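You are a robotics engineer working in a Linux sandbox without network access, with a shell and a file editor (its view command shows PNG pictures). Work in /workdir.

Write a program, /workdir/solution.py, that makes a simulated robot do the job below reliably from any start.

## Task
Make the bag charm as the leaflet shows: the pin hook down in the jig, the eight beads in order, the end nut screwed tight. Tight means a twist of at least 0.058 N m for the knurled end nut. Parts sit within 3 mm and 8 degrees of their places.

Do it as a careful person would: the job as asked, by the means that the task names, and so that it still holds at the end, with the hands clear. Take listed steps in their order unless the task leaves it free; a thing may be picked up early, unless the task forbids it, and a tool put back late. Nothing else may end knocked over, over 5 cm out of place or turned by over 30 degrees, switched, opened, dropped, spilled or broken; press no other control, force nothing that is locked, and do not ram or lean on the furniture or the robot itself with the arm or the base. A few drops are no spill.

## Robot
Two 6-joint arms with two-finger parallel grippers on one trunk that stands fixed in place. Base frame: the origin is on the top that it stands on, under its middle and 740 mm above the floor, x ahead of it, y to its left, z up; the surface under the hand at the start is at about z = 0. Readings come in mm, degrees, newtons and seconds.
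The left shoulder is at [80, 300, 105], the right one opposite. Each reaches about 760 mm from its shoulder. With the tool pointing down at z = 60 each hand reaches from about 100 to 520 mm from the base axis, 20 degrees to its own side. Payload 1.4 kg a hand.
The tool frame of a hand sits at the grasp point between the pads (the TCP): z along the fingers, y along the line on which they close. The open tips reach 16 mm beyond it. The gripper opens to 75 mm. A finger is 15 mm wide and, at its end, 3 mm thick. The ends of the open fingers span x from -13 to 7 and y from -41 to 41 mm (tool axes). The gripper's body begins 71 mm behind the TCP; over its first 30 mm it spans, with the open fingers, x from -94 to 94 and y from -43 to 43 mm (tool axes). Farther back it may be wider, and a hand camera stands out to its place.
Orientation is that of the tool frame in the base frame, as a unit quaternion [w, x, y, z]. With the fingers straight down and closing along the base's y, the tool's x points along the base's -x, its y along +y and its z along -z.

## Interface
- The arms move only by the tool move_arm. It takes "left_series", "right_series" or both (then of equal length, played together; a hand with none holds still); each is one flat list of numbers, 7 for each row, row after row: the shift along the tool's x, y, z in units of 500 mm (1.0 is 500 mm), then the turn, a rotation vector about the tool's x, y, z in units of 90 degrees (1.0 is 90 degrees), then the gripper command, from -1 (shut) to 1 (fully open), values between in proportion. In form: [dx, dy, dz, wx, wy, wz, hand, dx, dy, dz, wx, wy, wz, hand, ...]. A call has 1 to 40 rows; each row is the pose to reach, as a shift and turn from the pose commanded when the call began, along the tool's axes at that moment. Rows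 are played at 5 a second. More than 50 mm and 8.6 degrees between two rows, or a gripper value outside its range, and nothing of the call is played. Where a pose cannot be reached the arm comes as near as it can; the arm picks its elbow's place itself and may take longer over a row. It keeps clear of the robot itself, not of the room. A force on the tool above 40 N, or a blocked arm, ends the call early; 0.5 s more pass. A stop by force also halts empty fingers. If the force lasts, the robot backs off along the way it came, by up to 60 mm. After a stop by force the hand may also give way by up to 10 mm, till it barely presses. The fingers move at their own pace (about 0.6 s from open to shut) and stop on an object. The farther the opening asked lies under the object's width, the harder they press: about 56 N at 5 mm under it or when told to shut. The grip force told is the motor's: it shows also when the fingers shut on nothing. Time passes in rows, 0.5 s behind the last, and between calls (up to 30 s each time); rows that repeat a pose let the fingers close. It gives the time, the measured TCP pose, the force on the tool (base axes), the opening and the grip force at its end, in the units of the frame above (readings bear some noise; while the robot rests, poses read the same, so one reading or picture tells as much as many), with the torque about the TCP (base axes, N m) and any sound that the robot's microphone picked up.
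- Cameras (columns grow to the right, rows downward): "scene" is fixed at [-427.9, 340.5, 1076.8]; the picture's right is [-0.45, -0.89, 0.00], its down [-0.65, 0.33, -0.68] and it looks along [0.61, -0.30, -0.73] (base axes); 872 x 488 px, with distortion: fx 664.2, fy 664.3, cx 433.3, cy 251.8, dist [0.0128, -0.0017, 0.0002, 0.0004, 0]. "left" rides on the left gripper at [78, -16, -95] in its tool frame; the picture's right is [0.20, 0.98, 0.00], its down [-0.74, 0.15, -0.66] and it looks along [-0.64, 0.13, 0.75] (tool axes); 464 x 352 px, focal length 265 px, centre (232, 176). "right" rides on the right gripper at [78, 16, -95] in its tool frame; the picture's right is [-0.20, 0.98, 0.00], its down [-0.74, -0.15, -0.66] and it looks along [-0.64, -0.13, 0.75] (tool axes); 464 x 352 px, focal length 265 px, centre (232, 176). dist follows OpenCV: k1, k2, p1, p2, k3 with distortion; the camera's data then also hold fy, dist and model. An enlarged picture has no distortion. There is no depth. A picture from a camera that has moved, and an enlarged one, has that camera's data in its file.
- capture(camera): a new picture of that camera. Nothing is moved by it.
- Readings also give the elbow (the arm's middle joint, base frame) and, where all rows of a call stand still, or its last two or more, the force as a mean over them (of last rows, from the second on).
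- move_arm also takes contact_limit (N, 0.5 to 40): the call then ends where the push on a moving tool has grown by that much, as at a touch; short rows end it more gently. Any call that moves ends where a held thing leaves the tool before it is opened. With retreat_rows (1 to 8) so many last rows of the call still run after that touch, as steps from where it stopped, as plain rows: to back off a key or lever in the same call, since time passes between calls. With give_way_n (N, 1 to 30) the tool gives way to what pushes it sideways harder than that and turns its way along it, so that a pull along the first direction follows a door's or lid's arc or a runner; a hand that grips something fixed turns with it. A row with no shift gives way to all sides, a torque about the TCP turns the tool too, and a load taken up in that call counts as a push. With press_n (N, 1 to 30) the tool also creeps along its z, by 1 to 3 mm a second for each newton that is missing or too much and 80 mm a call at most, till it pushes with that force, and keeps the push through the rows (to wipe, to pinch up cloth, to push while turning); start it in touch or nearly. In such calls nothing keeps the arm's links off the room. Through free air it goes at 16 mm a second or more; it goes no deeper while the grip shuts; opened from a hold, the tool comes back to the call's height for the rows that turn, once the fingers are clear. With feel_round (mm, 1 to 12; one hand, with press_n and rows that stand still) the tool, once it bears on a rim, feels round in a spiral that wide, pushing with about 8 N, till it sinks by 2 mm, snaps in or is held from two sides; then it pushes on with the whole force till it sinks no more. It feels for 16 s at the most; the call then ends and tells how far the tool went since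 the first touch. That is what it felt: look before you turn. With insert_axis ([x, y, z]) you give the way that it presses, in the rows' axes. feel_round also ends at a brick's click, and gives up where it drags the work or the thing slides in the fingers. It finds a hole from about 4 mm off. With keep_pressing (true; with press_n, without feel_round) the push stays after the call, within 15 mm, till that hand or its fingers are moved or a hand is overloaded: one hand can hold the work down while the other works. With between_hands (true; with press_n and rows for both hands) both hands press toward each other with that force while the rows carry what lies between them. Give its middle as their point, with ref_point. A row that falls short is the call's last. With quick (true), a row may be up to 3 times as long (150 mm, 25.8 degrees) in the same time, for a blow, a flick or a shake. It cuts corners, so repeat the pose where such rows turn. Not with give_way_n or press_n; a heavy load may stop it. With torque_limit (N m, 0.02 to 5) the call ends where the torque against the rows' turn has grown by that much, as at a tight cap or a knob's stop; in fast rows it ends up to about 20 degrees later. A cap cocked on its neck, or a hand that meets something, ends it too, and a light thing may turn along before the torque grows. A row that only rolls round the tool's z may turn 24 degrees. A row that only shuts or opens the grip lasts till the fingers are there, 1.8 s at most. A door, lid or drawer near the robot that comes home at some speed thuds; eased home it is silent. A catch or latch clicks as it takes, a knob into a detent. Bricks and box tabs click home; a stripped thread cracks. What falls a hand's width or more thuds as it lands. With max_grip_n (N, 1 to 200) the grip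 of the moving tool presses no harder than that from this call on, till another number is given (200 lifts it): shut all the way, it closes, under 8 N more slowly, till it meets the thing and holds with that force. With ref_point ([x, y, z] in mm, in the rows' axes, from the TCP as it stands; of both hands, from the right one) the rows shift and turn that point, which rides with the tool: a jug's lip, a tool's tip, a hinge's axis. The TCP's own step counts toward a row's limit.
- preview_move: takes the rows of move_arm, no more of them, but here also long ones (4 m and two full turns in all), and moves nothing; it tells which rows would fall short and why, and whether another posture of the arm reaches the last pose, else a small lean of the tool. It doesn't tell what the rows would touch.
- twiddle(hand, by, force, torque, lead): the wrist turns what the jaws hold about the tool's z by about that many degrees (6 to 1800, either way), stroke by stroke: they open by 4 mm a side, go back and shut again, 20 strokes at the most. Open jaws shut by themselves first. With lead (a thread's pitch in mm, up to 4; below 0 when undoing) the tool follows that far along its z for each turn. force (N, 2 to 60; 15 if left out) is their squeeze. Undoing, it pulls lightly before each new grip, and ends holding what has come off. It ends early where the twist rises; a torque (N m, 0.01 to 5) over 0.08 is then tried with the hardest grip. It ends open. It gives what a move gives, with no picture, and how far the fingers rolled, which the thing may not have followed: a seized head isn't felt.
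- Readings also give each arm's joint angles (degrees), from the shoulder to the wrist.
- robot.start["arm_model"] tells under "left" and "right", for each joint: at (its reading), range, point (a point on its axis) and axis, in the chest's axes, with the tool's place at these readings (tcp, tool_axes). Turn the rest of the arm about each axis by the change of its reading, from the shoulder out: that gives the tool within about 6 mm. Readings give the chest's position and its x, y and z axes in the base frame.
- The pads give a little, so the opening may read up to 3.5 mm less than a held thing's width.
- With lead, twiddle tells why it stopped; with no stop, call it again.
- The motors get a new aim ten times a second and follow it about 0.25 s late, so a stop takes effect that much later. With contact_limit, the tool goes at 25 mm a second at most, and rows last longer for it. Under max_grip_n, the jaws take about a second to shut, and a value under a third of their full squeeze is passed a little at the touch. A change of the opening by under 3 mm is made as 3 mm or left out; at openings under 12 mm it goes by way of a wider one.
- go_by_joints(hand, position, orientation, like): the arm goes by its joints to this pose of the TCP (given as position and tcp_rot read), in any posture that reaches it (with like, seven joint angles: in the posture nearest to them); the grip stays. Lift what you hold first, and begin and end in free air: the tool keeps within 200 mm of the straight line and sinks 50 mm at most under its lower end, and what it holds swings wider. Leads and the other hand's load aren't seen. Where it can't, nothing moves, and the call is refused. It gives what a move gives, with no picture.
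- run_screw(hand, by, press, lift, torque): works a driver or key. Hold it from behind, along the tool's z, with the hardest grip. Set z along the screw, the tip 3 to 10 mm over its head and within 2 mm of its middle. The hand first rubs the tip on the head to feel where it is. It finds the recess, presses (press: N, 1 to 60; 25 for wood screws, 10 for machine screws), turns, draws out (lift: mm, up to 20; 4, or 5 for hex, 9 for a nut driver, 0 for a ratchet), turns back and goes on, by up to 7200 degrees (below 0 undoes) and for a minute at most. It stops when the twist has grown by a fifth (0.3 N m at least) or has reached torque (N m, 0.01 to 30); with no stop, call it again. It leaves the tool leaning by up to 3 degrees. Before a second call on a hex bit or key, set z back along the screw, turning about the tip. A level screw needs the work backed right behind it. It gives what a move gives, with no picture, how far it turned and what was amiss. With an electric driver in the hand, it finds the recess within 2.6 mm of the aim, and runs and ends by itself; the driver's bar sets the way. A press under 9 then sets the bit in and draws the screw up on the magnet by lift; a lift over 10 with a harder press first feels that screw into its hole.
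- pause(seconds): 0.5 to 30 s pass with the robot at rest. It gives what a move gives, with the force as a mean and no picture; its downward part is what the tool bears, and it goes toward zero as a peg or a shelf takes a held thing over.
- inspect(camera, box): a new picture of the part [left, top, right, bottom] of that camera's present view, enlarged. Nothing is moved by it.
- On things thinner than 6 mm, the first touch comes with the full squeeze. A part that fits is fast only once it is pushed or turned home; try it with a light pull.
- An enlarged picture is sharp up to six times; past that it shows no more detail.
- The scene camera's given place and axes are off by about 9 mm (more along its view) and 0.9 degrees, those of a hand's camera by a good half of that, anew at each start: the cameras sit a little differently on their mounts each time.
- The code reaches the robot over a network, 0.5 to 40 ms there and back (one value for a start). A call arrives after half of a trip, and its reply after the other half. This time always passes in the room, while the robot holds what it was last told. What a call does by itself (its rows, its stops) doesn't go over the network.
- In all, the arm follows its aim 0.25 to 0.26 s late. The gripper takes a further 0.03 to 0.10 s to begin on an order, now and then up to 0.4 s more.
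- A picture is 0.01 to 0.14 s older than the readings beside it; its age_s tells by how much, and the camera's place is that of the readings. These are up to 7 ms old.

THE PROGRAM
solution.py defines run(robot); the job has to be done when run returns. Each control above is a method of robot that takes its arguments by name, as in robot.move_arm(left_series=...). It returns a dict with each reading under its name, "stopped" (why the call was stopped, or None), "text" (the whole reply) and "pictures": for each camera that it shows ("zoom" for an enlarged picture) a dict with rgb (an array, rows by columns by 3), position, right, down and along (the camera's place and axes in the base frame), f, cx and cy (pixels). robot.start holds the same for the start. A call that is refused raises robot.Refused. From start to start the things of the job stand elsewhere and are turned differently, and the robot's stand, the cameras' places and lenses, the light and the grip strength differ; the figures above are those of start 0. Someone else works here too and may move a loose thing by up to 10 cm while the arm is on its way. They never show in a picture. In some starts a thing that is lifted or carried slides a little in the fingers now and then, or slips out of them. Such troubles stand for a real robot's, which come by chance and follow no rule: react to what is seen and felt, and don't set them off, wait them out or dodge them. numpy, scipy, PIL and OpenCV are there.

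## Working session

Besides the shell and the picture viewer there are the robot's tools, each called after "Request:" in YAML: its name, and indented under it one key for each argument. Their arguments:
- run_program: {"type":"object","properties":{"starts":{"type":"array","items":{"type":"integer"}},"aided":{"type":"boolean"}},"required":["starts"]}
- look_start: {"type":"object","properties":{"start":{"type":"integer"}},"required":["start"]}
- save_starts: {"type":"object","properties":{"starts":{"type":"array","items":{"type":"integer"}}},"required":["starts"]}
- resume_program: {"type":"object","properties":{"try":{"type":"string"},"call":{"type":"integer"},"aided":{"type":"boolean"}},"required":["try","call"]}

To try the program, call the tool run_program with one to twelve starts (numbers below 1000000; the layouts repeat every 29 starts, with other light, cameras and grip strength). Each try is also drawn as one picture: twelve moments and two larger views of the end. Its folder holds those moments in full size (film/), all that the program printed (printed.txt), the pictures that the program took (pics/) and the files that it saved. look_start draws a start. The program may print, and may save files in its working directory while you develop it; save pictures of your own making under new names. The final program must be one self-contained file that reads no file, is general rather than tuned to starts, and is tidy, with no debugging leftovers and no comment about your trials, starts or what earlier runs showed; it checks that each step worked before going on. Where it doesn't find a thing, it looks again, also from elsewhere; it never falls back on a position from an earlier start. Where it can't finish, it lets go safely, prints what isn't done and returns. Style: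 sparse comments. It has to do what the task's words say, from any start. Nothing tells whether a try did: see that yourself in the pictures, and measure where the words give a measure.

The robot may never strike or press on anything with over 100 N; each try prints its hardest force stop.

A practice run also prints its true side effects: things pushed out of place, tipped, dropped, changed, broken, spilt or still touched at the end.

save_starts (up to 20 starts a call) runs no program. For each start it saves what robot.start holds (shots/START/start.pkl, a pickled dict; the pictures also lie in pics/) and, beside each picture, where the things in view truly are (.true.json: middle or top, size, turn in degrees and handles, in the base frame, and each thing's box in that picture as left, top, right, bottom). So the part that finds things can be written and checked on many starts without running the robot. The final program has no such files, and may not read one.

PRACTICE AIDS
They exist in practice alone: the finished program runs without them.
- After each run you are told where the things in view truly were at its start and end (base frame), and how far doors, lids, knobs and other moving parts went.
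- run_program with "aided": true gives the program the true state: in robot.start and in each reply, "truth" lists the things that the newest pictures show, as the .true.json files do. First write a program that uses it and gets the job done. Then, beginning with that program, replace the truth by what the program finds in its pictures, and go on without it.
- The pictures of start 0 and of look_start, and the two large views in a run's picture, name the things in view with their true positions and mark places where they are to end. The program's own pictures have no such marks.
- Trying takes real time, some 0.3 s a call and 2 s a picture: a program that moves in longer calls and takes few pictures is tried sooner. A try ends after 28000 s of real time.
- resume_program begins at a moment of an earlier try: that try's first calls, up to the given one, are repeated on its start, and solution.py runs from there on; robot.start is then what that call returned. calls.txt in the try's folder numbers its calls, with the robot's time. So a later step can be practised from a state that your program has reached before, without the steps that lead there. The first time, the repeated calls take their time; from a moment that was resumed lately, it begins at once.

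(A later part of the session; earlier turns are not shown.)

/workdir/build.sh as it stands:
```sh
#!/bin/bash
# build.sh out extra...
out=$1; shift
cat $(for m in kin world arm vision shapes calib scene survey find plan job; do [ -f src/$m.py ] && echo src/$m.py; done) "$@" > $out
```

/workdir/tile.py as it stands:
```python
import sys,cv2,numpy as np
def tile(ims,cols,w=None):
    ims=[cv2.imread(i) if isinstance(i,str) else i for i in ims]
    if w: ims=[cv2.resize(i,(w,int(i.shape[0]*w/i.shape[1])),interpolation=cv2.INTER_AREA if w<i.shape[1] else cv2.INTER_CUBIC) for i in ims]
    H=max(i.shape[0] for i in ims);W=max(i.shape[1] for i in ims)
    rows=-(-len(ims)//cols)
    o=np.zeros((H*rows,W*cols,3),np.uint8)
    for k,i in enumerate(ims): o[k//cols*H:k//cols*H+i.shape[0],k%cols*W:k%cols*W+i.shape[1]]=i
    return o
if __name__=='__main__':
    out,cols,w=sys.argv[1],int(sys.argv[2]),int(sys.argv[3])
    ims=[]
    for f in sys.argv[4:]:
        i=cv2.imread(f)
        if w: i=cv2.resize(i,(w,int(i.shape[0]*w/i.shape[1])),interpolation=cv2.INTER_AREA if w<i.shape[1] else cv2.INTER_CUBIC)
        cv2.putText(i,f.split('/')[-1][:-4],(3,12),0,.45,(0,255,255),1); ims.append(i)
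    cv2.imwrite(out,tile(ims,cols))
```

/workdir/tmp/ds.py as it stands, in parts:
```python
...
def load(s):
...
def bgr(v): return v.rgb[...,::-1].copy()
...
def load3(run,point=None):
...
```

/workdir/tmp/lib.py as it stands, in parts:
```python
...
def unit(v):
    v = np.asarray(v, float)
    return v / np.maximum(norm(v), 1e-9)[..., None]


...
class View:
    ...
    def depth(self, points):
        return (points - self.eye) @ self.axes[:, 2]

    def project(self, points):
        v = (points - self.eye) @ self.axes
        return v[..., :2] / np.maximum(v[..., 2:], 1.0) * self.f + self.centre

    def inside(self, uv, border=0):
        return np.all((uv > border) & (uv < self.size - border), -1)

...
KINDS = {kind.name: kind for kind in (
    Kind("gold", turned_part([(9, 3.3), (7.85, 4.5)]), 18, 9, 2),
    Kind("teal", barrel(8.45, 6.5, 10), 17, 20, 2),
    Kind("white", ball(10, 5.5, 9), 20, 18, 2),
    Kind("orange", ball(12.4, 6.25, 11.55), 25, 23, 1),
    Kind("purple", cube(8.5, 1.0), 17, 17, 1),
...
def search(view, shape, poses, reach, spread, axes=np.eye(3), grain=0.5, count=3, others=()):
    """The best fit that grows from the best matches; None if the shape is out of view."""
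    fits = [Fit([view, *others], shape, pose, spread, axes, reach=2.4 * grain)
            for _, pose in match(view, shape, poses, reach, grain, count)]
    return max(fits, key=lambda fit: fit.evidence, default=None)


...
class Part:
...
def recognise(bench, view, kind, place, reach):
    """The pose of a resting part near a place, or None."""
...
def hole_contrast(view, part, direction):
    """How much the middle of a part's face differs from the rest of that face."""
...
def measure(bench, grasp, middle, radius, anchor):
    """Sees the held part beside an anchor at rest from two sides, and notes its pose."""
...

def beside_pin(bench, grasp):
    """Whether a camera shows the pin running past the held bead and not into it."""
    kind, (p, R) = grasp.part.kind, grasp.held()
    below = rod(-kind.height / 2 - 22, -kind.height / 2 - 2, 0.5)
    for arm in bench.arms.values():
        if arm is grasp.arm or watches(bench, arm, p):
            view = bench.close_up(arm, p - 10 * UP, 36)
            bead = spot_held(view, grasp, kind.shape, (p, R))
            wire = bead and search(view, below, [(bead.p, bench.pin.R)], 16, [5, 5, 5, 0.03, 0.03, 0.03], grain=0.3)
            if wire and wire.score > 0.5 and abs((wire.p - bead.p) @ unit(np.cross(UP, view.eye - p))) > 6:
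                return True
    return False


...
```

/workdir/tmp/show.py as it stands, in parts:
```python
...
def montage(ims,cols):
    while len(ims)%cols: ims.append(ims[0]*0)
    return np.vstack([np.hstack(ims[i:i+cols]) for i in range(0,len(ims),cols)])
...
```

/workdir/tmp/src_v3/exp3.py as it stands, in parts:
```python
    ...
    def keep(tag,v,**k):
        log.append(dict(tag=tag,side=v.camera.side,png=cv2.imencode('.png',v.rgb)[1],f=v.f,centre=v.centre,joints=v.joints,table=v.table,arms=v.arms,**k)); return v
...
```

```bash
cd /workdir; grep -n "STEP screw" runs/025_start19/out.txt | head -2; n=$(grep -n "STEP screw" runs/025_start19/out.txt | head -1 | cut -d: -f1); sed -n "$n,\$p" runs/025_start19/out.txt | grep "nut_gap\|torque" | sed 's/.*nut_gap(\([a-z]*\) [0-9.-]*) ->//' | cut -c1-60 | head -60 | tr '\n' ' '; echo; sed -n "$((n+20)),$((n+40))p" runs/025_start19/out.txt | cut -c1-200
```

```text
421: 940 c649 STEP screw
626:1657 c856 STEP screw
 3.30  3.12  3.05  2.86  2.45  2.28  1.96  1.92  1.68  1.44  1.38  1.24  0.93  0.88  0.69  0.65  0.44  0.27  0.13  -0.11  -0.06  -0.09  -0.08  -0.07  -0.07  -0.18  -0.07  -0.09  -0.17  -0.26  -0.14  -0.07  -0.23  -0.20  -0.21  -0.26  -0.15  -0.17  -0.17  -0.20  -0.16 1833 c919    TEXT move_arm stopped in row 4 (left hand): the 1833 c919  sweep(grasp(left hp[ 0.   0.  13.3] axis[-0.5   0  -0.05  -0.08  -0.20  -0.19  -0.19  -0.17  -0.28  -0.19  -0.28  -0.23  -0.29  -0.27  -0.26 2101 c1026    TEXT move_arm stopped in row 4 (left hand): th 2101 c1026  sweep(grasp(left hp[ 0.   0.  13.3] axis[-0.5     -0.15  -0.13 
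1005 c672  nut_gap(left 3.12) -> 3.05
1006 c673       go left [275.6  99.2 192.5] err [ 0.1  0.1 -0.6] F [1.2, -1.6, 1.1] open 26.1
1011 c674       shut left 25 -> 14.0
1011 c674  grip_nut(grasp(left hp[ 0.   0.  13.3] axis[-0.5   0.   -0.87] open26) [282.16 100.38 180.98] -6.11 25) -> 0
1028 c675  sweep(grasp(left hp[ 0.   0.  13.3] axis[-0.5   0.   -0.87] open26) [282.    99.08 180.54] -7.94) -> None
1033 c677  sweep(grasp(left hp[ 0.   0.  13.3] axis[-0.5   0.   -0.87] open26) [282.    99.08 180.54] -6.11) -> None
1034 c678  nut_gap(left 3.05) -> 2.86
1035 c680       go left [275.6  99.2 192.3] err [ 0.1 -0.9  0. ] F [-0.3, 1.7, -1.2] open 26.1
1040 c681       shut left 25 -> 14.0
1040 c681  grip_nut(grasp(left hp[ 0.   0.  13.3] axis[-0.5   0.   -0.87] open26) [282.16 100.38 180.79] -6.11 25) -> 0
1055 c682  sweep(grasp(left hp[ 0.   0.  13.3] axis[-0.5   0.   -0.87] open26) [282.    99.08 180.36] -7.94) -> None
1059 c684  sweep(grasp(left hp[ 0.   0.  13.3] axis[-0.5   0.   -0.87] open26) [282.    99.08 180.36] -6.11) -> None
1060 c685  nut_gap(left 2.86) -> 2.45
1061 c686       go left [275.6  99.2 191.9] err [ 0.3 -0.1  0.4] F [1.0, -1.4, 1.9] open 26.1
1063 c687       shut left 25 -> 14.4
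1063 c687  grip_nut(grasp(left hp[ 0.   0.  13.3] axis[-0.5   0.   -0.87] open26) [282.16 100.38 180.38] -6.11 25) -> 0
1078 c688  sweep(grasp(left hp[ 0.   0.  13.3] axis[-0.5   0.   -0.87] open26) [282.    99.08 179.95] -7.94) -> None
1082 c690  sweep(grasp(left hp[ 0.   0.  13.3] axis[-0.5   0.   -0.87] open26) [282.    99.08 179.95] -6.11) -> None
1082 c691  nut_gap(left 2.45) -> 2.28
1083 c692       go left [275.6  99.2 191.7] err [ 0.4 -0.5  0.6] F [0.6, -1.2, 1.0] open 26.1
1087 c693       shut left 25 -> 14.0
```

```bash
cd /workdir; sed -n 458,460p runs/025_start5/calls.txt | cut -c1-400; cat tmp/ds.py | tail -30; cat tmp/ed.py; cat tmp/show.py; grep -n "orange" runs/025_start3/out.txt | cut -c1-200 | head -40
```

```text
458 479.7 s move_arm
459 481.0 s move_arm
460 482.4 s move_arm
    D=pickle.load(open(glob.glob(f'/workdir/runs/{run}')[0]+'/log.pkl','rb')); S=D['state']
    b=Bench(types.SimpleNamespace(start=D['start'])); cams={c.side:c for c in b.cameras}; V=[]
    for c,e in zip(b.cameras,S['errors']): c.errors=e
    b.leaflet,b.leaflet_doubt,b.boards,b.jig,b.rest,b.tables=[S[k] for k in('leaflet','doubt','boards','jig','rest','tables')]
    b.parts=[Part(KINDS[k],(p,R)) for k,p,R in S['parts']]
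    for e in D['log']:
        v=View.__new__(View); v.camera=cams[e['side']]; v.table=e['table']; v.rgb=cv2.imdecode(e['png'],1); v.f=e['f']; v.centre=e['centre']; v.size=np.array(v.rgb.shape[1::-1]); v.joints=e['joints']; v.fields={}
        v.hands=[(cams[s],q,o) for s,q,o in e['hands']]; v.update(); v.e=e; v.tag=e['tag']; V.append(v)
    b.D=D
    return b,V
def bgr(v): return v.rgb[...,::-1].copy()
def restore(b,S):
    for c,e in zip(b.cameras,S['errors']): c.errors=e
    b.leaflet,b.leaflet_doubt,b.boards,b.jig,b.rest,b.tables=[S[k] for k in('leaflet','doubt','boards','jig','rest','tables')]
    b.parts=[Part(KINDS[k],(p,R)) for k,p,R in S['parts']]
    for p,f in zip(b.parts,S['flags']): vars(p).update(f)
    b.pin=None if S['pin'] is None else Pin(S['pin'])
    if b.pin: vars(b.pin).update(S['pinflags'])
    for s,a in b.arms.items(): a.aim,a.grip,a.reading=S['arms'][s]
    vars(b).update(S.get('more',{}))
def load3(run,point=None):
    D=pickle.load(open(glob.glob('/workdir/runs/'+run.replace('_','_start'))[0]+'/log.pkl','rb'))
    b=Bench(types.SimpleNamespace(start=D['start'])); cams={c.side:c for c in b.cameras}; V=[]
    restore(b,D['state'] if point is None else [s for n,s in D['points'] if n==point][-1])
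    for e in D['log']:
        v=View.__new__(View); v.camera=cams[e['side']]; v.table=e['table']; v.rgb=cv2.imdecode(e['png'],1); v.f=e['f']; v.centre=e['centre']; v.size=np.array(v.rgb.shape[1::-1]); v.joints=e['joints']; v.fields={}
        v.hands=[(cams[s],q,o) for s,q,o in e['hands']]; v.update(); v.e=e; v.tag=e['tag']; V.append(v)
    b.D=D
    return b,V
def wides(V): return [v for v in V if v.tag=='scene_tiles'][:9]+[v for v in V if v.tag=='look_round' and v.f<300]
def sub(path, old, new):
    path='/workdir/src/'+path+'.py'
    s=open(path).read(); assert s.count(old)==1,(path,old,s.count(old)); open(path,'w').write(s.replace(old,new))
def replace_def(path, name, new):
    import re
    path='/workdir/src/'+path+'.py'; s=open(path).read()
    m=re.search(r'^( *)(def|class) %s\b.*?\n(?=\n*(\1|)\S|\Z)'%name, s, re.S|re.M); ind=m.group(1)
    lines=s[m.start():].split('\n'); n=1
    while n<len(lines) and (not lines[n].strip() or lines[n].startswith(ind+' ')): n+=1
    while not lines[n-1].strip(): n-=1
    open(path,'w').write(s[:m.start()]+new.strip('\n')+'\n'+'\n'.join(lines[n:]))
import sys,pickle,glob,cv2,numpy as np
def render(e,w=340):
    im=cv2.imdecode(e['png'],1)[...,::-1].copy(); k=w/im.shape[1]
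    im=cv2.resize(im,None,fx=k,fy=k,interpolation=cv2.INTER_AREA); s=''
    for uv,score,_ in e['marks'].values():
        for u in (uv*k).astype(int): im[max(u[1],0):u[1]+1,max(u[0],0):u[0]+1]=(0,255,0)
        s+=' %.2f'%score
    cv2.putText(im,'%d %s %s%s'%(e['n'],e['side'][0],e['tag'][:10],s[:22]),(2,12),0,.42,(0,255,255),1)
    out=np.zeros((int(w*352/464),w,3),np.uint8); h=min(len(out),len(im)); out[:h,:im.shape[1]]=im[:h,:w]; return out
def montage(ims,cols):
    while len(ims)%cols: ims.append(ims[0]*0)
    return np.vstack([np.hstack(ims[i:i+cols]) for i in range(0,len(ims),cols)])
if __name__=='__main__':
    ims=[];w=340
    for a in sys.argv[1:]:
        if a[0]=='w': w=int(a[1:])
        elif '_' in a: L=pickle.load(open(glob.glob('/workdir/runs/'+a.replace('_','_start'))[0]+'/log.pkl','rb'))['log']
        elif a[0].isalpha(): ims+=[render(e,w) for e in L if e['tag']==a]
        elif '-' in a: i,j=map(int,a.split('-')); ims+=[render(e,w) for e in L[i:j+1]]
        else: ims.append(render(L[int(a)],w))
    cv2.imwrite('/workdir/tmp/o.png',montage(ims,min(len(ims),1380//w)))
10: 232 c182 jig [284.46 150.89  -0.  ] 89.82309642689994 rest [410.28 -96.43  -0.01] teal@[ 302.9 -158.5   10. ] z[0. 0. 1.] teal@[422.3 351.1  10.1] z[0. 0. 1.] purple@[354.6 214.6   8.4] z[0. 0. 1.
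218: 557 c401 STEP thread orange
219: 559 c403  examine(orange@[167.7 -10.9  11.2] z[0. 0. 1.]) -> True
220: 562 c403  plan(orange@[167.  -10.7  11.6] z[-0. -0.  1.]) -> grasp(left hp[-0.5  0.  11. ] axis[-0.64  0.   -0.77] open41)
222: 572 c406   refit(orange@[167.  -10.7  11.6] z[-0. -0.  1.] (v228)) -> None
224: 574 c410   refit(orange@[168.   -9.4  11.6] z[-0.  0.  1.] (v228,v229)) -> None
250: 605 c436   carry(grasp(left hp[-4.4  0.6  9.9] axis[-1.    0.02  0.02] open41)) TROUBLE the orange part sits badly in the fingers
251: 605 c436  align(grasp(left hp[-0.3 -0.2 10.8] axis[-0.64  0.   -0.77] open41) [284.45 150.89 203.5 ] arr [284.45 150.89 184.  ] 30 (,([284.45 150.89 180.  ],arr))) TROUBLE the orange part sits ba
252: 605 c436 MISHAP thread the orange part sits badly in the fingers
254: 607 c437    handy_way(left [161.43  82.49   0.  ] orange@[167.7 -11.6  10.7] z[-0.  0.  1.]) -> ([ 0.42 -0.91 -0.  ],1.00)
255: 607 c437    handy_way(right [158.35  67.05   0.  ] orange@[167.7 -11.6  10.7] z[-0.  0.  1.]) -> ([ 0.26  0.97 -0.  ],1.00)
268: 628 c449 STEP thread orange
269: 630 c451  examine(orange@[161.4  82.5  13.9] z[ 0.51 -0.86 -0.02]) -> True
270: 631 c451  plan(orange@[158.3  75.1  12.4] z[-0.24  0.97 -0.  ]) -> grasp(right hp[-1.5  0.   9. ] axis[-1.  0. -0.] open41)
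272: 639 c454   refit(orange@[158.3  75.1  12.4] z[-0.24  0.97 -0.  ] (v243)) -> None
274: 641 c458   refit(orange@[158.7  75.8  12.4] z[-0.25  0.97 -0.  ] (v243,v244)) -> None
285: 658 c469    handy_way(left [161.43  82.49   0.  ] orange@[157.4  75.7  14. ] z[-0.25  0.97 -0.  ]) -> ([ 0.42 -0.91 -0.  ],1.00)
286: 658 c469    handy_way(right [158.35  67.05   0.  ] orange@[157.4  75.7  14. ] z[-0.25  0.97 -0.  ]) -> ([ 0.26  0.97 -0.  ],1.00)
298: 676 c480 STEP thread orange
299: 678 c482  examine(orange@[158.4  67.1  13.9] z[0.26 0.97 0.  ]) -> True
300: 681 c482  plan(orange@[158.6  67.1  11.6] z[-0.  0.  1.]) -> grasp(left hp[-0.5  0.  11. ] axis[-0.64  0.   -0.77] open41)
301: 685 c484   refit(orange@[158.6  67.1  11.6] z[-0.  0.  1.] (v249)) -> None
303: 687 c487   refit(orange@[156.6  66.7  11.6] z[ 0. -0.  1.] (v249,v250)) -> None
342: 744 c538  align(grasp(left hp[-0.2  0.5 11.3] axis[-0.64  0.   -0.77] open41) [284.45 150.89 203.5 ] arr [284.45 150.89 184.  ] 30 (,([284.45 150.89 180.  ],arr))) TROUBLE the orange part stays 6
343: 744 c538 MISHAP thread the orange part stays 6.6 mm off its line
345: 746 c539    handy_way(left [161.43  82.49   0.  ] orange@[158.3  65.6  11.1] z[ 0. -0.  1.]) -> ([ 0.42 -0.91 -0.  ],1.00)
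346: 746 c539    handy_way(right [158.35  67.05   0.  ] orange@[158.3  65.6  11.1] z[ 0. -0.  1.]) -> ([ 0.26  0.97 -0.  ],1.00)
359: 768 c551 STEP thread orange
360: 770 c553  examine(orange@[161.4  82.5  13.1] z[-0. -0.  1.]) -> True
361: 773 c553  plan(orange@[156.3  82.   12.4] z[ 1.   -0.08  0.  ]) -> grasp(left hp[-1.5  0.  11. ] axis[0.87 0.   0.5 ] open41)
362: 776 c555   refit(orange@[156.3  82.   12.4] z[ 1.   -0.08  0.  ] (v272)) -> None
364: 778 c559   refit(orange@[153.4  80.8  12.4] z[ 1.   -0.09  0.  ] (v272,v273)) -> None
393: 820 c588  confirm(orange@[284.5 150.9  95. ] z[ 0.  0. -1.]) -> fit([284.1 150.8  95.3] z[ 0.01 -0.01 -1.  ] s0.59 e33 sh1.00)
```

```bash
cd /workdir; sed -n '225,250p;275,297p;304,341p' runs/025_start3/out.txt | sed 's/grasp(\([a-z]*\) \(hp[^]]*]\) \(axis[^]]*]\) open[0-9]*)/G(\1 \2 \3)/' | cut -c1-215; python tmp/show.py w276 025_3 230-242 251-257
```

```text
 574 c411       go left [170.4  -4.6  18.8] err [ 0.1 -0.3 -0. ] F [0.3, 1.0, 2.5] open 40.9
 576 c412       shut left 25 -> 25.0
 578 c413  take(G(left hp[-0.5  0.  11. ] axis[-0.64  0.   -0.77])) -> None
 582 c414  carry(G(left hp[-0.3 -0.2 10.8] axis[-0.64  0.   -0.77])) -> (arr,[284.46 150.89  96.  ])
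 584 c416       go left [277.7 153.6 211.6] err [0.4 0.4 0.2] F [1.2, -1.2, 1.4] open 25.0
 584 c417    spot_held(v230 G(left hp[-0.3 -0.2 10.8] axis[-0.64  0.   -0.77]) ([284.85 151.26 203.65],arr) True) -> fit([285.1 151.4 204.3] z[-0.    0.02  1.  ] s0.65 e37 sh0.82)
 590 c419    spot_held(v231 G(left hp[-0.3 -0.2 10.8] axis[-0.64  0.   -0.77]) ([285.06 151.41 204.25],arr) False) -> fit([284.4 148.  211.1] z[-0.01  0.01  1.  ] s0.72 e49 sh0.61)
 590 c419   measure(G(left hp[-0.3 -0.2 10.8] axis[-0.64  0.   -0.77]) [284.45 150.89 184.  ] 30 (,([284.45 150.89 180.  ],arr))) -> ([283.04 150.82 208.21],arr)
 591 c420       go left [279.6 154.1 207. ] err [-0.4  0.1  0.1] F [1.1, -1.8, 1.6] open 25.0
 592 c421    spot_held(v232 G(left hp[-2.1 -1.2  6.4] axis[-0.65 -0.01 -0.76]) ([284.02 150.97 203.55],arr) True) -> fit([286.4 152.1 199.5] z[-0.02  0.02  1.  ] s0.68 e46 sh1.00)
 592 c422    spot_held(v233 G(left hp[-2.1 -1.2  6.4] axis[-0.65 -0.01 -0.76]) ([286.36 152.07 199.47],arr) False) -> fit([279.8 147.7 201.4] z[-0.01  0.02  1.  ] s0.63 e54 sh0.88)
 592 c422   measure(G(left hp[-2.1 -1.2  6.4] axis[-0.65 -0.01 -0.76]) [284.45 150.89 184.  ] 30 (,([284.45 150.89 180.  ],arr))) -> ([277.12 154.09 202.78],arr)
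 595 c425       go left [286.4 150.8 207.8] err [0.8 0.2 0.6] F [-1.2, 1.0, -1.2] open 25.0
 596 c426    spot_held(v234 G(left hp[ 4.2 -0.7  2.1] axis[-0.66  0.02 -0.75]) ([285.26 151.03 204.04],arr) True) -> fit([287.2 151.2 202.5] z[ 0.39 -0.11  0.91] s0.35 e5 sh0.89)
 597 c427    spot_held(v235 G(left hp[ 4.2 -0.7  2.1] axis[-0.66  0.02 -0.75]) ([287.15 151.2  202.47],arr) False) -> fit([285.5 151.7 197.6] z[ 0.37 -0.12  0.92] s0.41 e8 sh0.66)
 597 c427   measure(G(left hp[ 4.2 -0.7  2.1] axis[-0.66  0.02 -0.75]) [284.45 150.89 184.  ] 30 (,([284.45 150.89 180.  ],arr))) -> ([285.77 151.86 200.15],arr)
 600 c429   carry(G(left hp[6.6 0.2 5.1] axis[-0.9   0.04 -0.44])) -> (arr,[284.46 150.89  96.  ])
 602 c431       go left [282.7 150.7 211.7] err [-0.   0.2 -0.1] F [0.1, -1.3, 2.5] open 25.0
 602 c432    spot_held(v236 G(left hp[6.6 0.2 5.1] axis[-0.9   0.04 -0.44]) ([284.48 151.08 203.38],arr) True) -> fit([284.  152.4 205.9] z[ 0.02 -0.01  1.  ] s0.28 e-3 sh0.83)
 603 c433    spot_held(v237 G(left hp[6.6 0.2 5.1] axis[-0.9   0.04 -0.44]) ([284.   152.4  205.91],arr) False) -> fit([288.9 153.3 210.7] z[ 0.02 -0.03  1.  ] s0.29 e-2 sh0.67)
 603 c433   measure(G(left hp[6.6 0.2 5.1] axis[-0.9   0.04 -0.44]) [284.45 150.89 184.  ] 30 (,([284.45 150.89 180.  ],arr))) -> ([290.13 151.55 208.45],arr)
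 604 c434       go left [277.  150.3 206.5] err [ 0.2 -0.5 -0.1] F [0.9, -0.7, 0.8] open 25.0
 605 c435    spot_held(v238 G(left hp[-0.3  1.7  7.9] axis[-0.91  0.   -0.42]) ([284.65 150.4  203.35],arr) True) -> fit([286.4 150.2 202.4] z[ 0.45 -0.06  0.89] s0.41 e22 sh1.00)
 605 c436    spot_held(v239 G(left hp[-0.3  1.7  7.9] axis[-0.91  0.   -0.42]) ([286.38 150.17 202.39],arr) False) -> fit([285.5 151.2 211. ] z[ 0.45 -0.06  0.89] s0.33 e2 sh0.47)
 605 c436   measure(G(left hp[-0.3  1.7  7.9] axis[-0.91  0.   -0.42]) [284.45 150.89 184.  ] 30 (,([284.45 150.89 180.  ],arr))) -> ([287.98 148.68 206.26],arr)
 605 c436   carry(G(left hp[-4.4  0.6  9.9] axis[-1.    0.02  0.02])) TROUBLE the orange part sits badly in the fingers
 643 c461       go right [157.4  74.2  23. ] err [-0.6  0.7  1. ] F [1.3, 4.7, 0.1] open 40.0
 644 c462       shut right 25 -> 23.3
 646 c463  take(G(right hp[-1.5  0.   9. ] axis[-1.  0. -0.])) -> None
 653 c464  carry(G(right hp[-0.6 -0.4 10. ] axis[-1. -0. -0.])) -> (arr,[284.46 150.89 114.  ])
 656 c467       go right [275.6 146.2 202.8] err [ 0.1 -0.5 -0.3] F [0.1, 1.5, -0.2] open 23.2
 656 c468    spot_held(v245 G(right hp[-0.6 -0.4 10. ] axis[-1. -0. -0.]) ([284.57 150.42 203.15],arr) True) -> fit([284.6 152.  202.2] z[0.07 0.05 1.  ] s0.63 e62 sh0.98)
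 656 c468   measure(G(right hp[-0.6 -0.4 10. ] axis[-1. -0. -0.]) [284.45 150.89 184.  ] 30 (,([284.45 150.89 180.  ],arr))) TROUBLE no place to look from
 656 c468  align(G(right hp[-0.6 -0.4 10. ] axis[-1. -0. -0.]) [284.45 150.89 203.5 ] arr [284.45 150.89 184.  ] 30 (,([284.45 150.89 180.  ],arr))) TROUBLE no place to look from
 656 c468 MISHAP thread no place to look from
 656 c468 STEP traced
 658 c469    handy_way(left [161.43  82.49   0.  ] orange@[157.4  75.7  14. ] z[-0.25  0.97 -0.  ]) -> ([ 0.42 -0.91 -0.  ],1.00)
 658 c469    handy_way(right [158.35  67.05   0.  ] orange@[157.4  75.7  14. ] z[-0.25  0.97 -0.  ]) -> ([ 0.26  0.97 -0.  ],1.00)
 664 c470     carry(G(right hp[-0.6 -0.4 10. ] axis[-1. -0. -0.])) -> (arr,[158.35  67.05  13.9 ])
 667 c472       go right [157.8  66.5  23.9] err [ 0.6 -0.6 -0.1] F [-1.8, -2.5, 0.3] open 23.2
 669 c474    put_down(G(right hp[-0.6 -0.4 10. ] axis[-1. -0. -0.])) -> None
 669 c474   let_go() -> None
 670 c475   park(left) -> None
 672 c476   park(right) -> None
 675 c479    stance(1.80) -> ([284.42 150.92  34.96],arr)
 675 c479   straighten() -> False
 675 c479  recover() -> None
 676 c480 TRUTH charm [280 150  93] y90 t0
 676 c480 checkpoint traced4
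 689 c490       go left [151.7  69.   19.2] err [-0.2 -0.5  0.5] F [-1.6, -0.9, -2.0] open 40.0
 690 c491       shut left 25 -> 23.8
 692 c492  take(G(left hp[-0.5  0.  11. ] axis[-0.64  0.   -0.77])) -> None
 695 c493  carry(G(left hp[-0.2  0.5 11.3] axis[-0.64  0.   -0.77])) -> (arr,[284.46 150.89  96.  ])
 698 c496       go left [277.8 154.2 212.1] err [ 0.7 -0.9 -0.2] F [-0.6, 1.5, -2.7] open 23.8
 698 c497    spot_held(v251 G(left hp[-0.2  0.5 11.3] axis[-0.64  0.   -0.77]) ([285.16 149.94 203.25],arr) True) -> fit([285.6 150.3 203.6] z[ 0.32 -0.28  0.91] s0.36 e6 sh0.80)
 705 c499    spot_held(v252 G(left hp[-0.2  0.5 11.3] axis[-0.64  0.   -0.77]) ([285.56 150.31 203.61],arr) False) -> fit([286.2 149.8 204.9] z[ 0.31 -0.28  0.91] s0.51 e13 sh0.30)
 706 c501    spot_held(v253 G(left hp[-0.2  0.5 11.3] axis[-0.64  0.   -0.77]) ([285.56 150.31 203.61],arr) False) -> fit([285.6 155.8 203.8] z[ 0.31 -0.27  0.91] s0.46 e13 sh0.39)
 709 c503    spot_held(v254 G(left hp[-0.2  0.5 11.3] axis[-0.64  0.   -0.77]) ([285.56 150.31 203.61],arr) False) -> fit([285.2 150.4 204.5] z[ 0.29 -0.28  0.91] s0.43 e8 sh0.32)
 709 c503   measure(G(left hp[-0.2  0.5 11.3] axis[-0.64  0.   -0.77]) [284.45 150.89 184.  ] 30 (,([284.45 150.89 180.  ],arr))) -> ([285.27 150.4  203.94],arr)
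 713 c505   carry(G(left hp[-0.6  0.9 10.7] axis[-0.9  -0.11 -0.43])) -> (arr,[284.46 150.89  96.  ])
 715 c506       go left [280.6 160.  207.7] err [-0.1 -0.3  0.1] F [2.1, -0.1, 2.2] open 23.8
 715 c507    spot_held(v255 G(left hp[-0.6  0.9 10.7] axis[-0.9  -0.11 -0.43]) ([284.39 150.55 203.6 ],arr) True) -> fit([283.7 148.6 203.8] z[-0.07  0.14  0.99] s0.42 e12 sh0.86)
 716 c508    spot_held(v256 G(left hp[-0.6  0.9 10.7] axis[-0.9  -0.11 -0.43]) ([283.73 148.62 203.78],arr) False) -> fit([281.6 148.5 204. ] z[-0.06  0.13  0.99] s0.31 e2 sh0.65)
 716 c508   measure(G(left hp[-0.6  0.9 10.7] axis[-0.9  -0.11 -0.43]) [284.45 150.89 184.  ] 30 (,([284.45 150.89 180.  ],arr))) -> ([282.97 149.75 203.38],arr)
 718 c511       go left [282.4 160.1 209.4] err [-0.2  0.7  0.4] F [0.6, 0.2, 2.2] open 23.8
 719 c512    spot_held(v257 G(left hp[-0.3 -0.6 11.1] axis[-0.82 -0.11 -0.56]) ([284.25 151.55 203.86],arr) True) -> fit([285.3 151.5 204.5] z[-0.09  0.17  0.98] s0.42 e11 sh0.72)
 719 c513    spot_held(v258 G(left hp[-0.3 -0.6 11.1] axis[-0.82 -0.11 -0.56]) ([285.32 151.48 204.46],arr) False) -> fit([283.2 150.5 205.7] z[-0.09  0.15  0.99] s0.41 e9 sh0.43)
 719 c513   measure(G(left hp[-0.3 -0.6 11.1] axis[-0.82 -0.11 -0.56]) [284.45 150.89 184.  ] 30 (,([284.45 150.89 180.  ],arr))) -> ([284.99 152.18 204.63],arr)
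 722 c515       go left [282.2 158.3 210.4] err [ 0.3 -0.1  0.4] F [-1.4, -0.2, -1.3] open 23.8
 723 c516    spot_held(v259 G(left hp[-0.9  0.2 10.4] axis[-0.68 -0.14 -0.72]) ([284.81 150.81 203.9 ],arr) True) -> fit([285.2 150.  203.8] z[ 0.  -0.1  1. ] s0.38 e7 sh0.77)
 723 c517    spot_held(v260 G(left hp[-0.9  0.2 10.4] axis[-0.68 -0.14 -0.72]) ([285.25 150.02 203.82],arr) False) -> None
 725 c519    spot_held(v261 G(left hp[-0.9  0.2 10.4] axis[-0.68 -0.14 -0.72]) ([285.25 150.02 203.82],arr) False) -> fit([285.4 151.6 204.2] z[ 0.01 -0.1   1.  ] s0.38 e6 sh0.38)
 728 c521    spot_held(v262 G(left hp[-0.9  0.2 10.4] axis[-0.68 -0.14 -0.72]) ([285.25 150.02 203.82],arr) False) -> fit([286.3 152.5 204. ] z[ 0.01 -0.06  1.  ] s0.31 e2 sh0.80)
 728 c521   measure(G(left hp[-0.9  0.2 10.4] axis[-0.68 -0.14 -0.72]) [284.45 150.89 184.  ] 30 (,([284.45 150.89 180.  ],arr))) -> ([285.26 150.29 203.57],arr)
 731 c524       go left [281.7 159.5 209.9] err [ 0.4 -0.4  0.6] F [-0.8, 1.6, -1.8] open 23.8
 732 c525    spot_held(v263 G(left hp[-1.1  0.4 11. ] axis[-0.74 -0.16 -0.66]) ([284.83 150.44 204.18],arr) True) -> fit([285.2 150.3 204.6] z[-0.02  0.12  0.99] s0.38 e7 sh0.75)
 732 c526    spot_held(v264 G(left hp[-1.1  0.4 11. ] axis[-0.74 -0.16 -0.66]) ([285.15 150.32 204.57],arr) False) -> fit([283.7 148.7 203.8] z[0.   0.16 0.99] s0.41 e16 sh0.74)
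 732 c526   measure(G(left hp[-1.1  0.4 11. ] axis[-0.74 -0.16 -0.66]) [284.45 150.89 184.  ] 30 (,([284.45 150.89 180.  ],arr))) -> ([284.9  151.02 204.37],arr)
 736 c529       go left [281.5 157.7 211. ] err [-1.1  0.4 -0.2] F [1.4, 0.2, 0.7] open 23.8
 736 c530    spot_held(v265 G(left hp[-1.   0.7 10.5] axis[-0.64 -0.09 -0.77]) ([283.29 151.28 203.29],arr) True) -> fit([284.3 149.2 202.5] z[ 0.15 -0.41  0.9 ] s0.40 e10 sh0.83)
 737 c531    spot_held(v266 G(left hp[-1.   0.7 10.5] axis[-0.64 -0.09 -0.77]) ([284.28 149.24 202.53],arr) False) -> fit([283.9 153.  203.8] z[ 0.13 -0.44  0.89] s0.32 e2 sh0.75)
 737 c531   measure(G(left hp[-1.   0.7 10.5] axis[-0.64 -0.09 -0.77]) [284.45 150.89 184.  ] 30 (,([284.45 150.89 180.  ],arr))) -> ([283.21 150.94 203.13],arr)
 740 c533   carry(G(left hp[-1.1  0.5 10.8] axis[-0.91 -0.13 -0.4 ])) -> (arr,[284.46 150.89  96.  ])
 743 c536       go left [281.  160.6 206.9] err [-0.3 -0.2 -0. ] F [2.3, 0.8, 1.2] open 23.8
 743 c537    spot_held(v267 G(left hp[-1.1  0.5 10.8] axis[-0.91 -0.13 -0.4 ]) ([284.12 150.72 203.49],arr) True) -> fit([284.1 149.7 203.1] z[-0.17  0.36  0.92] s0.44 e15 sh0.89)
 744 c538    spot_held(v268 G(left hp[-1.1  0.5 10.8] axis[-0.91 -0.13 -0.4 ]) ([284.07 149.68 203.1 ],arr) False) -> fit([285.1 154.  203.5] z[-0.15  0.38  0.91] s0.38 e14 sh0.85)
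 744 c538   measure(G(left hp[-1.1  0.5 10.8] axis[-0.91 -0.13 -0.4 ]) [284.45 150.89 184.  ] 30 (,([284.45 150.89 180.  ],arr))) -> ([283.39 150.94 202.66],arr)
```

View /workdir/tmp/o.png

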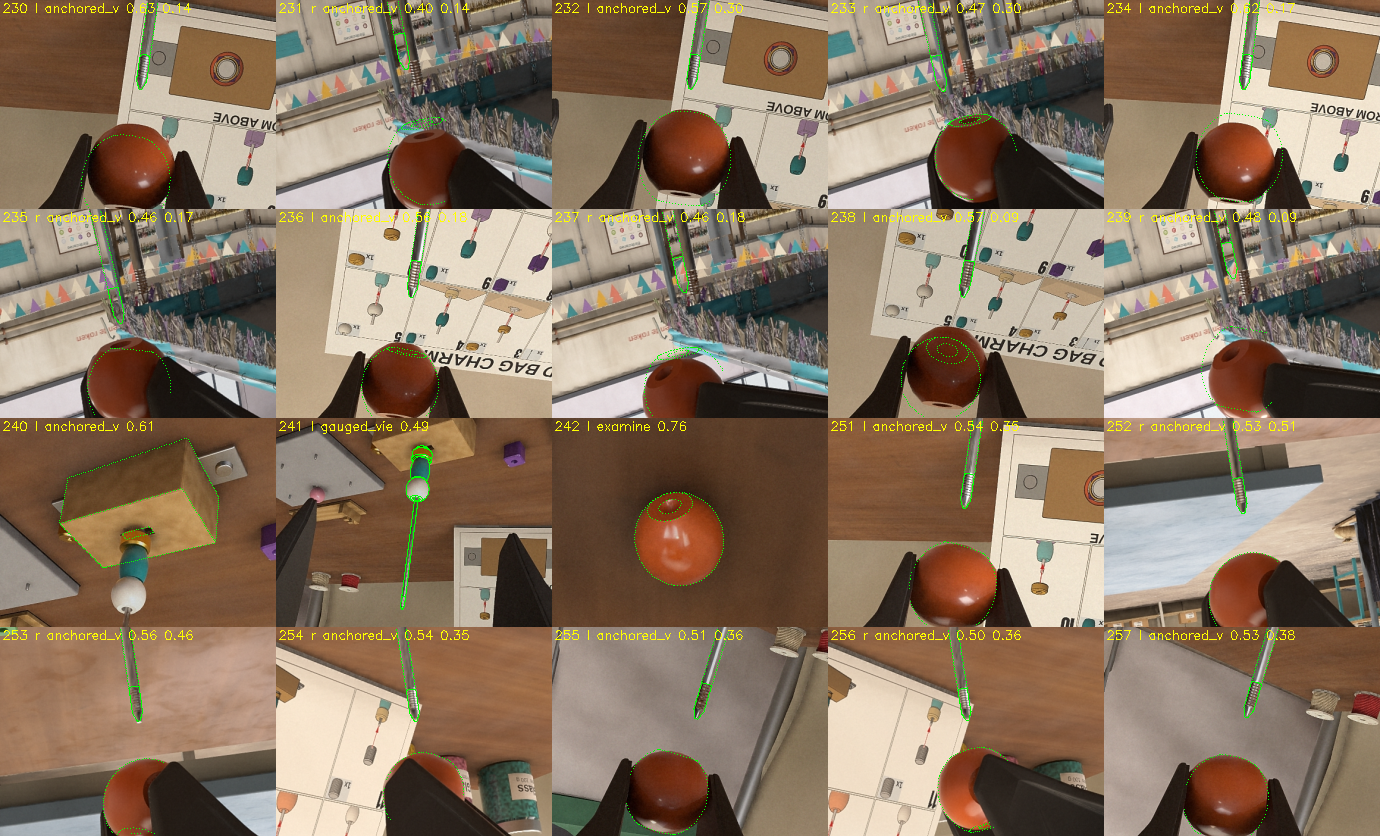

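```bash
cd /workdir; export OMP_NUM_THREADS=1 OPENBLAS_NUM_THREADS=1; ./build.sh tmp/lib.py; cd tmp; cat > t40.py <<'E'
import ds,re,glob,sys
from lib import *
np.set_printoptions(precision=2,suppress=True,linewidth=200)
for run in ('025_3','025_5','025_15','025_19','022_9','022_0'):
    b,V=ds.load3(run); txt=open(glob.glob('/workdir/runs/'+run.replace('_','_start'))[0]+'/out.txt').read().split('\n')
    cur=[];out=[];holes=[]
    for l in txt:
        m=re.search(r'spot_held\(v(\d+).*-> fit\(\[([^]]*)\]',l)
        if m: cur.append((int(m[1]),np.array(m[2].split(),float)))
        elif ' measure(' in l:
            if len(cur)>=2 and 'TROUBLE' not in l:
                (a,p),(c,q)=cur[0],cur[-1]; n=unit(np.cross(V[a].eye-p,V[c].eye-q))
                out.append('%.1f'%abs((p-q)@n)+('*' if len(cur)>2 else '')+'/%d'%(unit(V[c].eye-q)[2]*10))
            cur=[]
        elif 'beside_pin' in l: cur=[]
    print(run,' '.join(out))
E
python t40.py
```

```text
025_3 2.2/4 0.1/4 0.2/4 0.2/4 0.8/1 1.5/0 0.7/1 0.2/0 0.1/0 0.1/0 0.0/0 0.0/0 0.1/0 0.4/0 7.3/-3 1.9/-2 5.1/-2 2.9/-3 7.4/-3 0.8*/2 0.0/2 0.6/2 0.6*/-2 0.1/-2 0.2/-2 0.3/-2 0.4/2 0.2/2 0.2/0 0.3/0 0.1/0 0.3/0 0.0/0 0.3/1 0.1/1 0.9/0 0.8/0 0.9/1 0.5/0 0.2/0 0.1/0 0.1/0 0.0/0 0.1/0 0.1/0 0.1/1 0.4*/-2 0.7/-2 0.4/-2
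025_5 1.1/2 0.1/2 0.1/2 0.0/0 0.0/0 0.0/1 0.3/0 0.2/0 0.0/0 0.0/0 0.6/0 0.1/0 0.0/1 0.3/0 0.3/0 0.2/0 0.6/0 0.2/2 0.4/2 0.0/2 0.1/2 0.3/0 0.0/2 0.5/1 0.2*/2 0.3/2 0.3/2 0.0/2
025_15 0.5/2 0.2/2 0.2/2 0.6/2 0.1/2 0.0/2 0.2/1 0.1/0 0.1/0 0.4/0 0.2/0 0.0/0 0.0/0 0.0/0 0.0/0 0.1/0 0.1/0 0.1/0 0.2/0 0.2/0 0.5/0 0.2/0 0.3/0 0.1*/-2 0.4/-2 0.8/-2 0.5/-2 0.4/-2 0.4/-2 0.7/-2 0.6/-2 0.2/-2 0.3/-2 0.2/-2 0.6/2 0.5*/-2 0.4/2 0.0/0 0.3/0
025_19 0.2/2 0.1/0 0.0/0 0.1/1 0.0/0 0.0/0 0.1/0 0.0/0 0.1/0 0.1/0 0.0/0 0.0/0 4.0/0 3.8/0 0.1/-1 0.2/-1 0.3/-1 0.0/0 0.3*/-2 0.5/-2 0.8/-2 1.1/-2 0.8/-2 0.1/-2 0.3/-2 0.4/-2 0.1/0 0.1/0 0.2/0 0.0/0 0.0/1 0.0/1 0.1*/-2 0.1/-2 0.2/-2
022_9 0.0/2 0.3/2 0.1/2 0.3/2 0.4/2 0.3/2 0.1/2 0.3/2 0.1/2 0.1/2 0.4/2 0.2/0 0.2/0 0.3/0 0.1/0 0.2/0 1.3/2 0.1/2 0.3/2 0.1/2 0.2/2 0.0/2 0.1/2 0.2/2 0.2/2 0.1/1 0.4*/0 0.3/-1 0.3/0
022_0 0.2/2 0.1/2 0.1/2 1.7/2 0.2/2 0.0/2 0.2/2 0.0/2 0.3/2 0.4/2 0.2/2 0.1/2 0.0/2 0.3/2 0.4/2 0.4/2 0.0/2 0.0/2 0.2/2 0.4*/-2 0.6/-2 0.7/-2 7.9/-3 0.1/-2 0.5/-2 0.3/-2 0.3/-2 0.3/-2 0.7/-2 0.3/2 0.6/2 0.5/2 0.1/2 0.2/2 0.1/2 0.1*/2 0.4*/-2 0.3/-2 0.5/-2 0.5/-2 0.3/-2 0.1/-2 0.1/-2 0.0/-2 0.4/-2 0.4/-2 0.5/-2 0.4/-2 0.6/2 0.3/2
```

```bash
cd /workdir/tmp; export OMP_NUM_THREADS=1 OPENBLAS_NUM_THREADS=1; cat > t41.py <<'E'
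import ds,re,glob,sys
from lib import *
np.set_printoptions(precision=2,suppress=True,linewidth=200)
for run in ('025_3','025_5','025_15','025_19','022_9','022_0'):
    b,V=ds.load3(run); txt=open(glob.glob('/workdir/runs/'+run.replace('_','_start'))[0]+'/out.txt').read().split('\n')
    out=[]
    for l in txt:
        m=re.search(r'c(\d+) +examine\((\w+)@\[([^]]*)\].*True',l)
        if m and m[2] not in('nut','purple'):
            vs=[v for v in V if v.tag=='examine' and v.e['call']==int(m[1])]
            if not vs: continue
            v=vs[-1]; kind=KINDS[m[2]]; pose=recognise(b,v,kind,np.array(m[3].split(),float),12)
            if not pose: out.append(m[2]+'?'); continue
            part=Part(kind,pose); ray=unit(v.eye-part.p); face=part.R[:,2]*np.sign(part.R[:,2]@ray)
            out.append('%s%d z%.1f f%.1f h%.2f'%(m[2][0],v.e['n'],abs(part.R[2,2]),face@ray,hole_contrast(v,part,face)))
    print(run,' | '.join(out))
E
python t41.py
```

```text
025_3 g174 z1.0 f0.7 h1.47 | t186 z1.0 f0.7 h2.73 | w197 z1.0 f0.7 h0.89 | w201 z1.0 f0.6 h0.85 | w214 z1.0 f0.7 h0.79 | o227 z1.0 f0.7 h1.59 | o242 z0.0 f0.7 h0.31 | o248 z1.0 f0.7 h0.50 | o271 z0.0 f0.0 h-0.00 | w284 z1.0 f0.7 h0.75 | t315 z1.0 f0.7 h2.22 | g328 z1.0 f0.5 h1.08
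025_5 g115 z1.0 f0.7 h1.74 | t127 z1.0 f0.7 h1.84 | w140 z1.0 f0.7 h0.70 | o151 z1.0 f0.7 h1.26 | w164 z1.0 f0.7 h0.78 | t198 z0.0 f0.5 h0.70 | g223 z1.0 f0.6 h1.97 | g228 z1.0 f0.6 h2.04 | g233 z1.0 f0.6 h1.99 | g238 z1.0 f0.6 h2.11 | g242 z1.0 f0.6 h1.97
025_15 g166 z1.0 f0.7 h1.74 | t180 z1.0 f0.7 h1.59 | w191 z1.0 f0.7 h0.74 | o204 z1.0 f0.7 h1.64 | w217 z1.0 f0.8 h0.82 | t252 z1.0 f0.7 h1.36 | g265 z1.0 f0.7 h1.55
025_19 g187 z1.0 f0.7 h1.84 | t199 z1.0 f0.7 h1.49 | w212 z1.0 f0.7 h0.76 | o223 z1.0 f0.7 h1.37 | o233 z1.0 f0.7 h1.31 | w244 z1.0 f0.7 h0.87 | t288 z1.0 f0.7 h1.36 | g297 z1.0 f0.7 h1.67
022_9 g132 z1.0 f0.8 h1.73 | t142 z1.0 f0.7 h1.68 | w151 z1.0 f0.7 h0.73 | o162 z1.0 f0.7 h1.21 | o185 z1.0 f0.7 h1.27 | w198 z1.0 f0.7 h0.71 | t226 z1.0 f0.7 h1.37 | g247 z1.0 f0.7 h1.63
022_0 g292 z1.0 f0.7 h2.10 | t306 z1.0 f0.7 h1.49 | w317 z1.0 f0.7 h0.86 | o337 z1.0 f0.7 h0.97 | w366 z1.0 f0.7 h0.70 | t396 z1.0 f0.7 h1.49 | g415 z1.0 f0.7 h2.06
```

```bash
cd /workdir; n=$(grep -n "STEP start_nut" runs/025_start15/out.txt | head -1 | cut -d: -f1); sed -n "$n,$((n+22))p" runs/025_start15/out.txt | cut -c1-170; grep -n "hunt(nut" runs/025_start15/out.txt | cut -c1-150 | head -5; python - <<'E'
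import pickle
L=pickle.load(open('/workdir/runs/025_start15/log.pkl','rb'))['log']
print([(e['n'],e['tag'],e['side'][0]) for e in L if e['tag'] in('examine','find_hole') and e['n']>266][:20])
E
```

```text
 752 c543 STEP start_nut
 840 c611   hunt(nut [29] None 5) -> None
 846 c616    TEXT move_arm left hand out of reach, approached as far as the arm can: row 7 (row 7: the arm would meet the other arm; short by 11.0 mm and 2.0 degrees)
 846 c616  find_part(nut None) TROUBLE the arm fell short of a pose
 846 c616 MISHAP start_nut the arm fell short of a pose
 846 c616 STEP traced
 846 c616   let_go() -> None
 849 c617   park(left) -> None
 852 c618   park(right) -> None
 856 c621    stance(1.80) -> ([280.8 149.6  35. ],arr)
 856 c621   straighten() -> False
 856 c621  recover() -> None
 857 c622 TRUTH charm [280 150  93] y90 t0 | purple [280 149 133] y-89 t0
 857 c622 checkpoint traced9
 857 c622 STEP start_nut
 968 c686   hunt(nut [29] None 5) -> None
 975 c691    TEXT move_arm left hand out of reach, approached as far as the arm can: row 10 (row 10: the arm would meet the other arm; short by 28.0 mm and 5.0 degrees)
 975 c691  find_part(nut None) TROUBLE the arm fell short of a pose
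 975 c691 MISHAP start_nut the arm fell short of a pose
 975 c691 STEP traced
 975 c691   let_go() -> None
 977 c692   park(left) -> None
 981 c693   park(right) -> None
6: 225 c179  hunt(nut [29] None 3) -> None
356: 840 c611   hunt(nut [29] None 5) -> None
370: 968 c686   hunt(nut [29] None 5) -> None
384:1089 c761   hunt(nut [29] None 5) -> None
387:1248 c874   hunt(nut [23] None 5) -> None
[(1108, 'examine', 'r'), (1109, 'examine', 'r')]
```

```bash
cd /workdir; sed -n 384,402p runs/025_start15/out.txt | cut -c1-170;  python - <<'E'
import json,glob
for s in (15,26):
  for t in json.load(open(glob.glob(f'/workdir/shots/{s}/pics/*scene.true.json')[0])):
    if 'knurl' in t['name']: print(s,t)
E
ls tmp/t3*.py; cat tmp/t39.py 2>/dev/null | head -40
```

```text
1089 c761   hunt(nut [29] None 5) -> None
1106 c776   park(left) -> None
1121 c791   park(right) -> None
1248 c874   hunt(nut [23] None 5) -> None
1269 c893   park(right [ 2.13 -0.3   1.78  1.34 -0.01  0.  ]) -> None
1273 c896   park(left) -> None
1310 c931   park(right) -> None
1397 c993   hunt(nut [36] None 5) -> None
1397 c993  find_part(nut None) TROUBLE a nut part was not found
1397 c993 MISHAP start_nut a nut part was not found
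1397 c993 STEP traced
1397 c993   let_go() -> None
1399 c994   park(left) -> None
1402 c995   park(right) -> None
1405 c998    stance(1.80) -> ([280.62 149.81  35.  ],arr)
1405 c998   straighten() -> False
1405 c998  recover() -> None
1407 c999 TRUTH charm [280 150  93] y90 t0 | purple [280 149 133] y-89 t0
1407 c999 checkpoint traced9
tmp/t3.py
tmp/t30.py
tmp/t31.py
tmp/t32.py
tmp/t33.pyTraceback (most recent call last):
  File "<stdin>", line 4, in <module>
TypeError: string indices must be integers, not 'str'
```

```bash
cd /workdir/tmp; export OMP_NUM_THREADS=1 OPENBLAS_NUM_THREADS=1; cat > t42.py <<'E'
import ds,re,glob,sys,json
from lib import *
from show import montage
np.set_printoptions(precision=2,suppress=True,linewidth=200)
T=json.load(open(glob.glob('/workdir/shots/15/pics/*scene.true.json')[0])); T=T[[k for k in T if isinstance(T[k],list)][0]]
t=[t for t in T if 'knurl' in t['name']][0]; print(t); c=np.array(t.get('centre') or t.get('middle'),float)
b,V=ds.load3('025_15'); ims=[]; keep=[]
for v in V:
    if v.tag in('hunt','examine') and v.f>400 and v.depth(c)>0 and v.inside(v.project(c),40) and v.f/v.depth(c)>2.2:
        keep.append(v.e['n'])
        if len(ims)<24 and len(keep)%2:
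            uv=v.project(c); r=int(20*v.f/v.depth(c)); im=cv2.getRectSubPix(ds.bgr(v),(2*r,2*r),tuple(map(float,uv))); im=cv2.resize(im,(170,170))
            cv2.putText(im,'%d %s %.1f'%(v.e['n'],v.camera.side[0],v.f/v.depth(c)),(2,12),0,.42,(0,255,255),1); ims.append(im)
print(len(keep),keep); cv2.imwrite('o.png',montage(ims,8))
E
python t42.py
```

```text
{'name': 'knurled end nut', 'centre': [163.0, -93.0, 7.0], 'size': [15.0, 15.0, 15.0], 'yaw': 138.0, 'tilt': 90, 'foot_top_z': [-3.0, 18.0], 'box': [401, 425, 413, 441]}
24 [137, 141, 317, 383, 446, 516, 523, 525, 527, 618, 683, 757, 760, 762, 763, 858, 860, 924, 1003, 1004, 1005, 1107, 1108, 1109]
```

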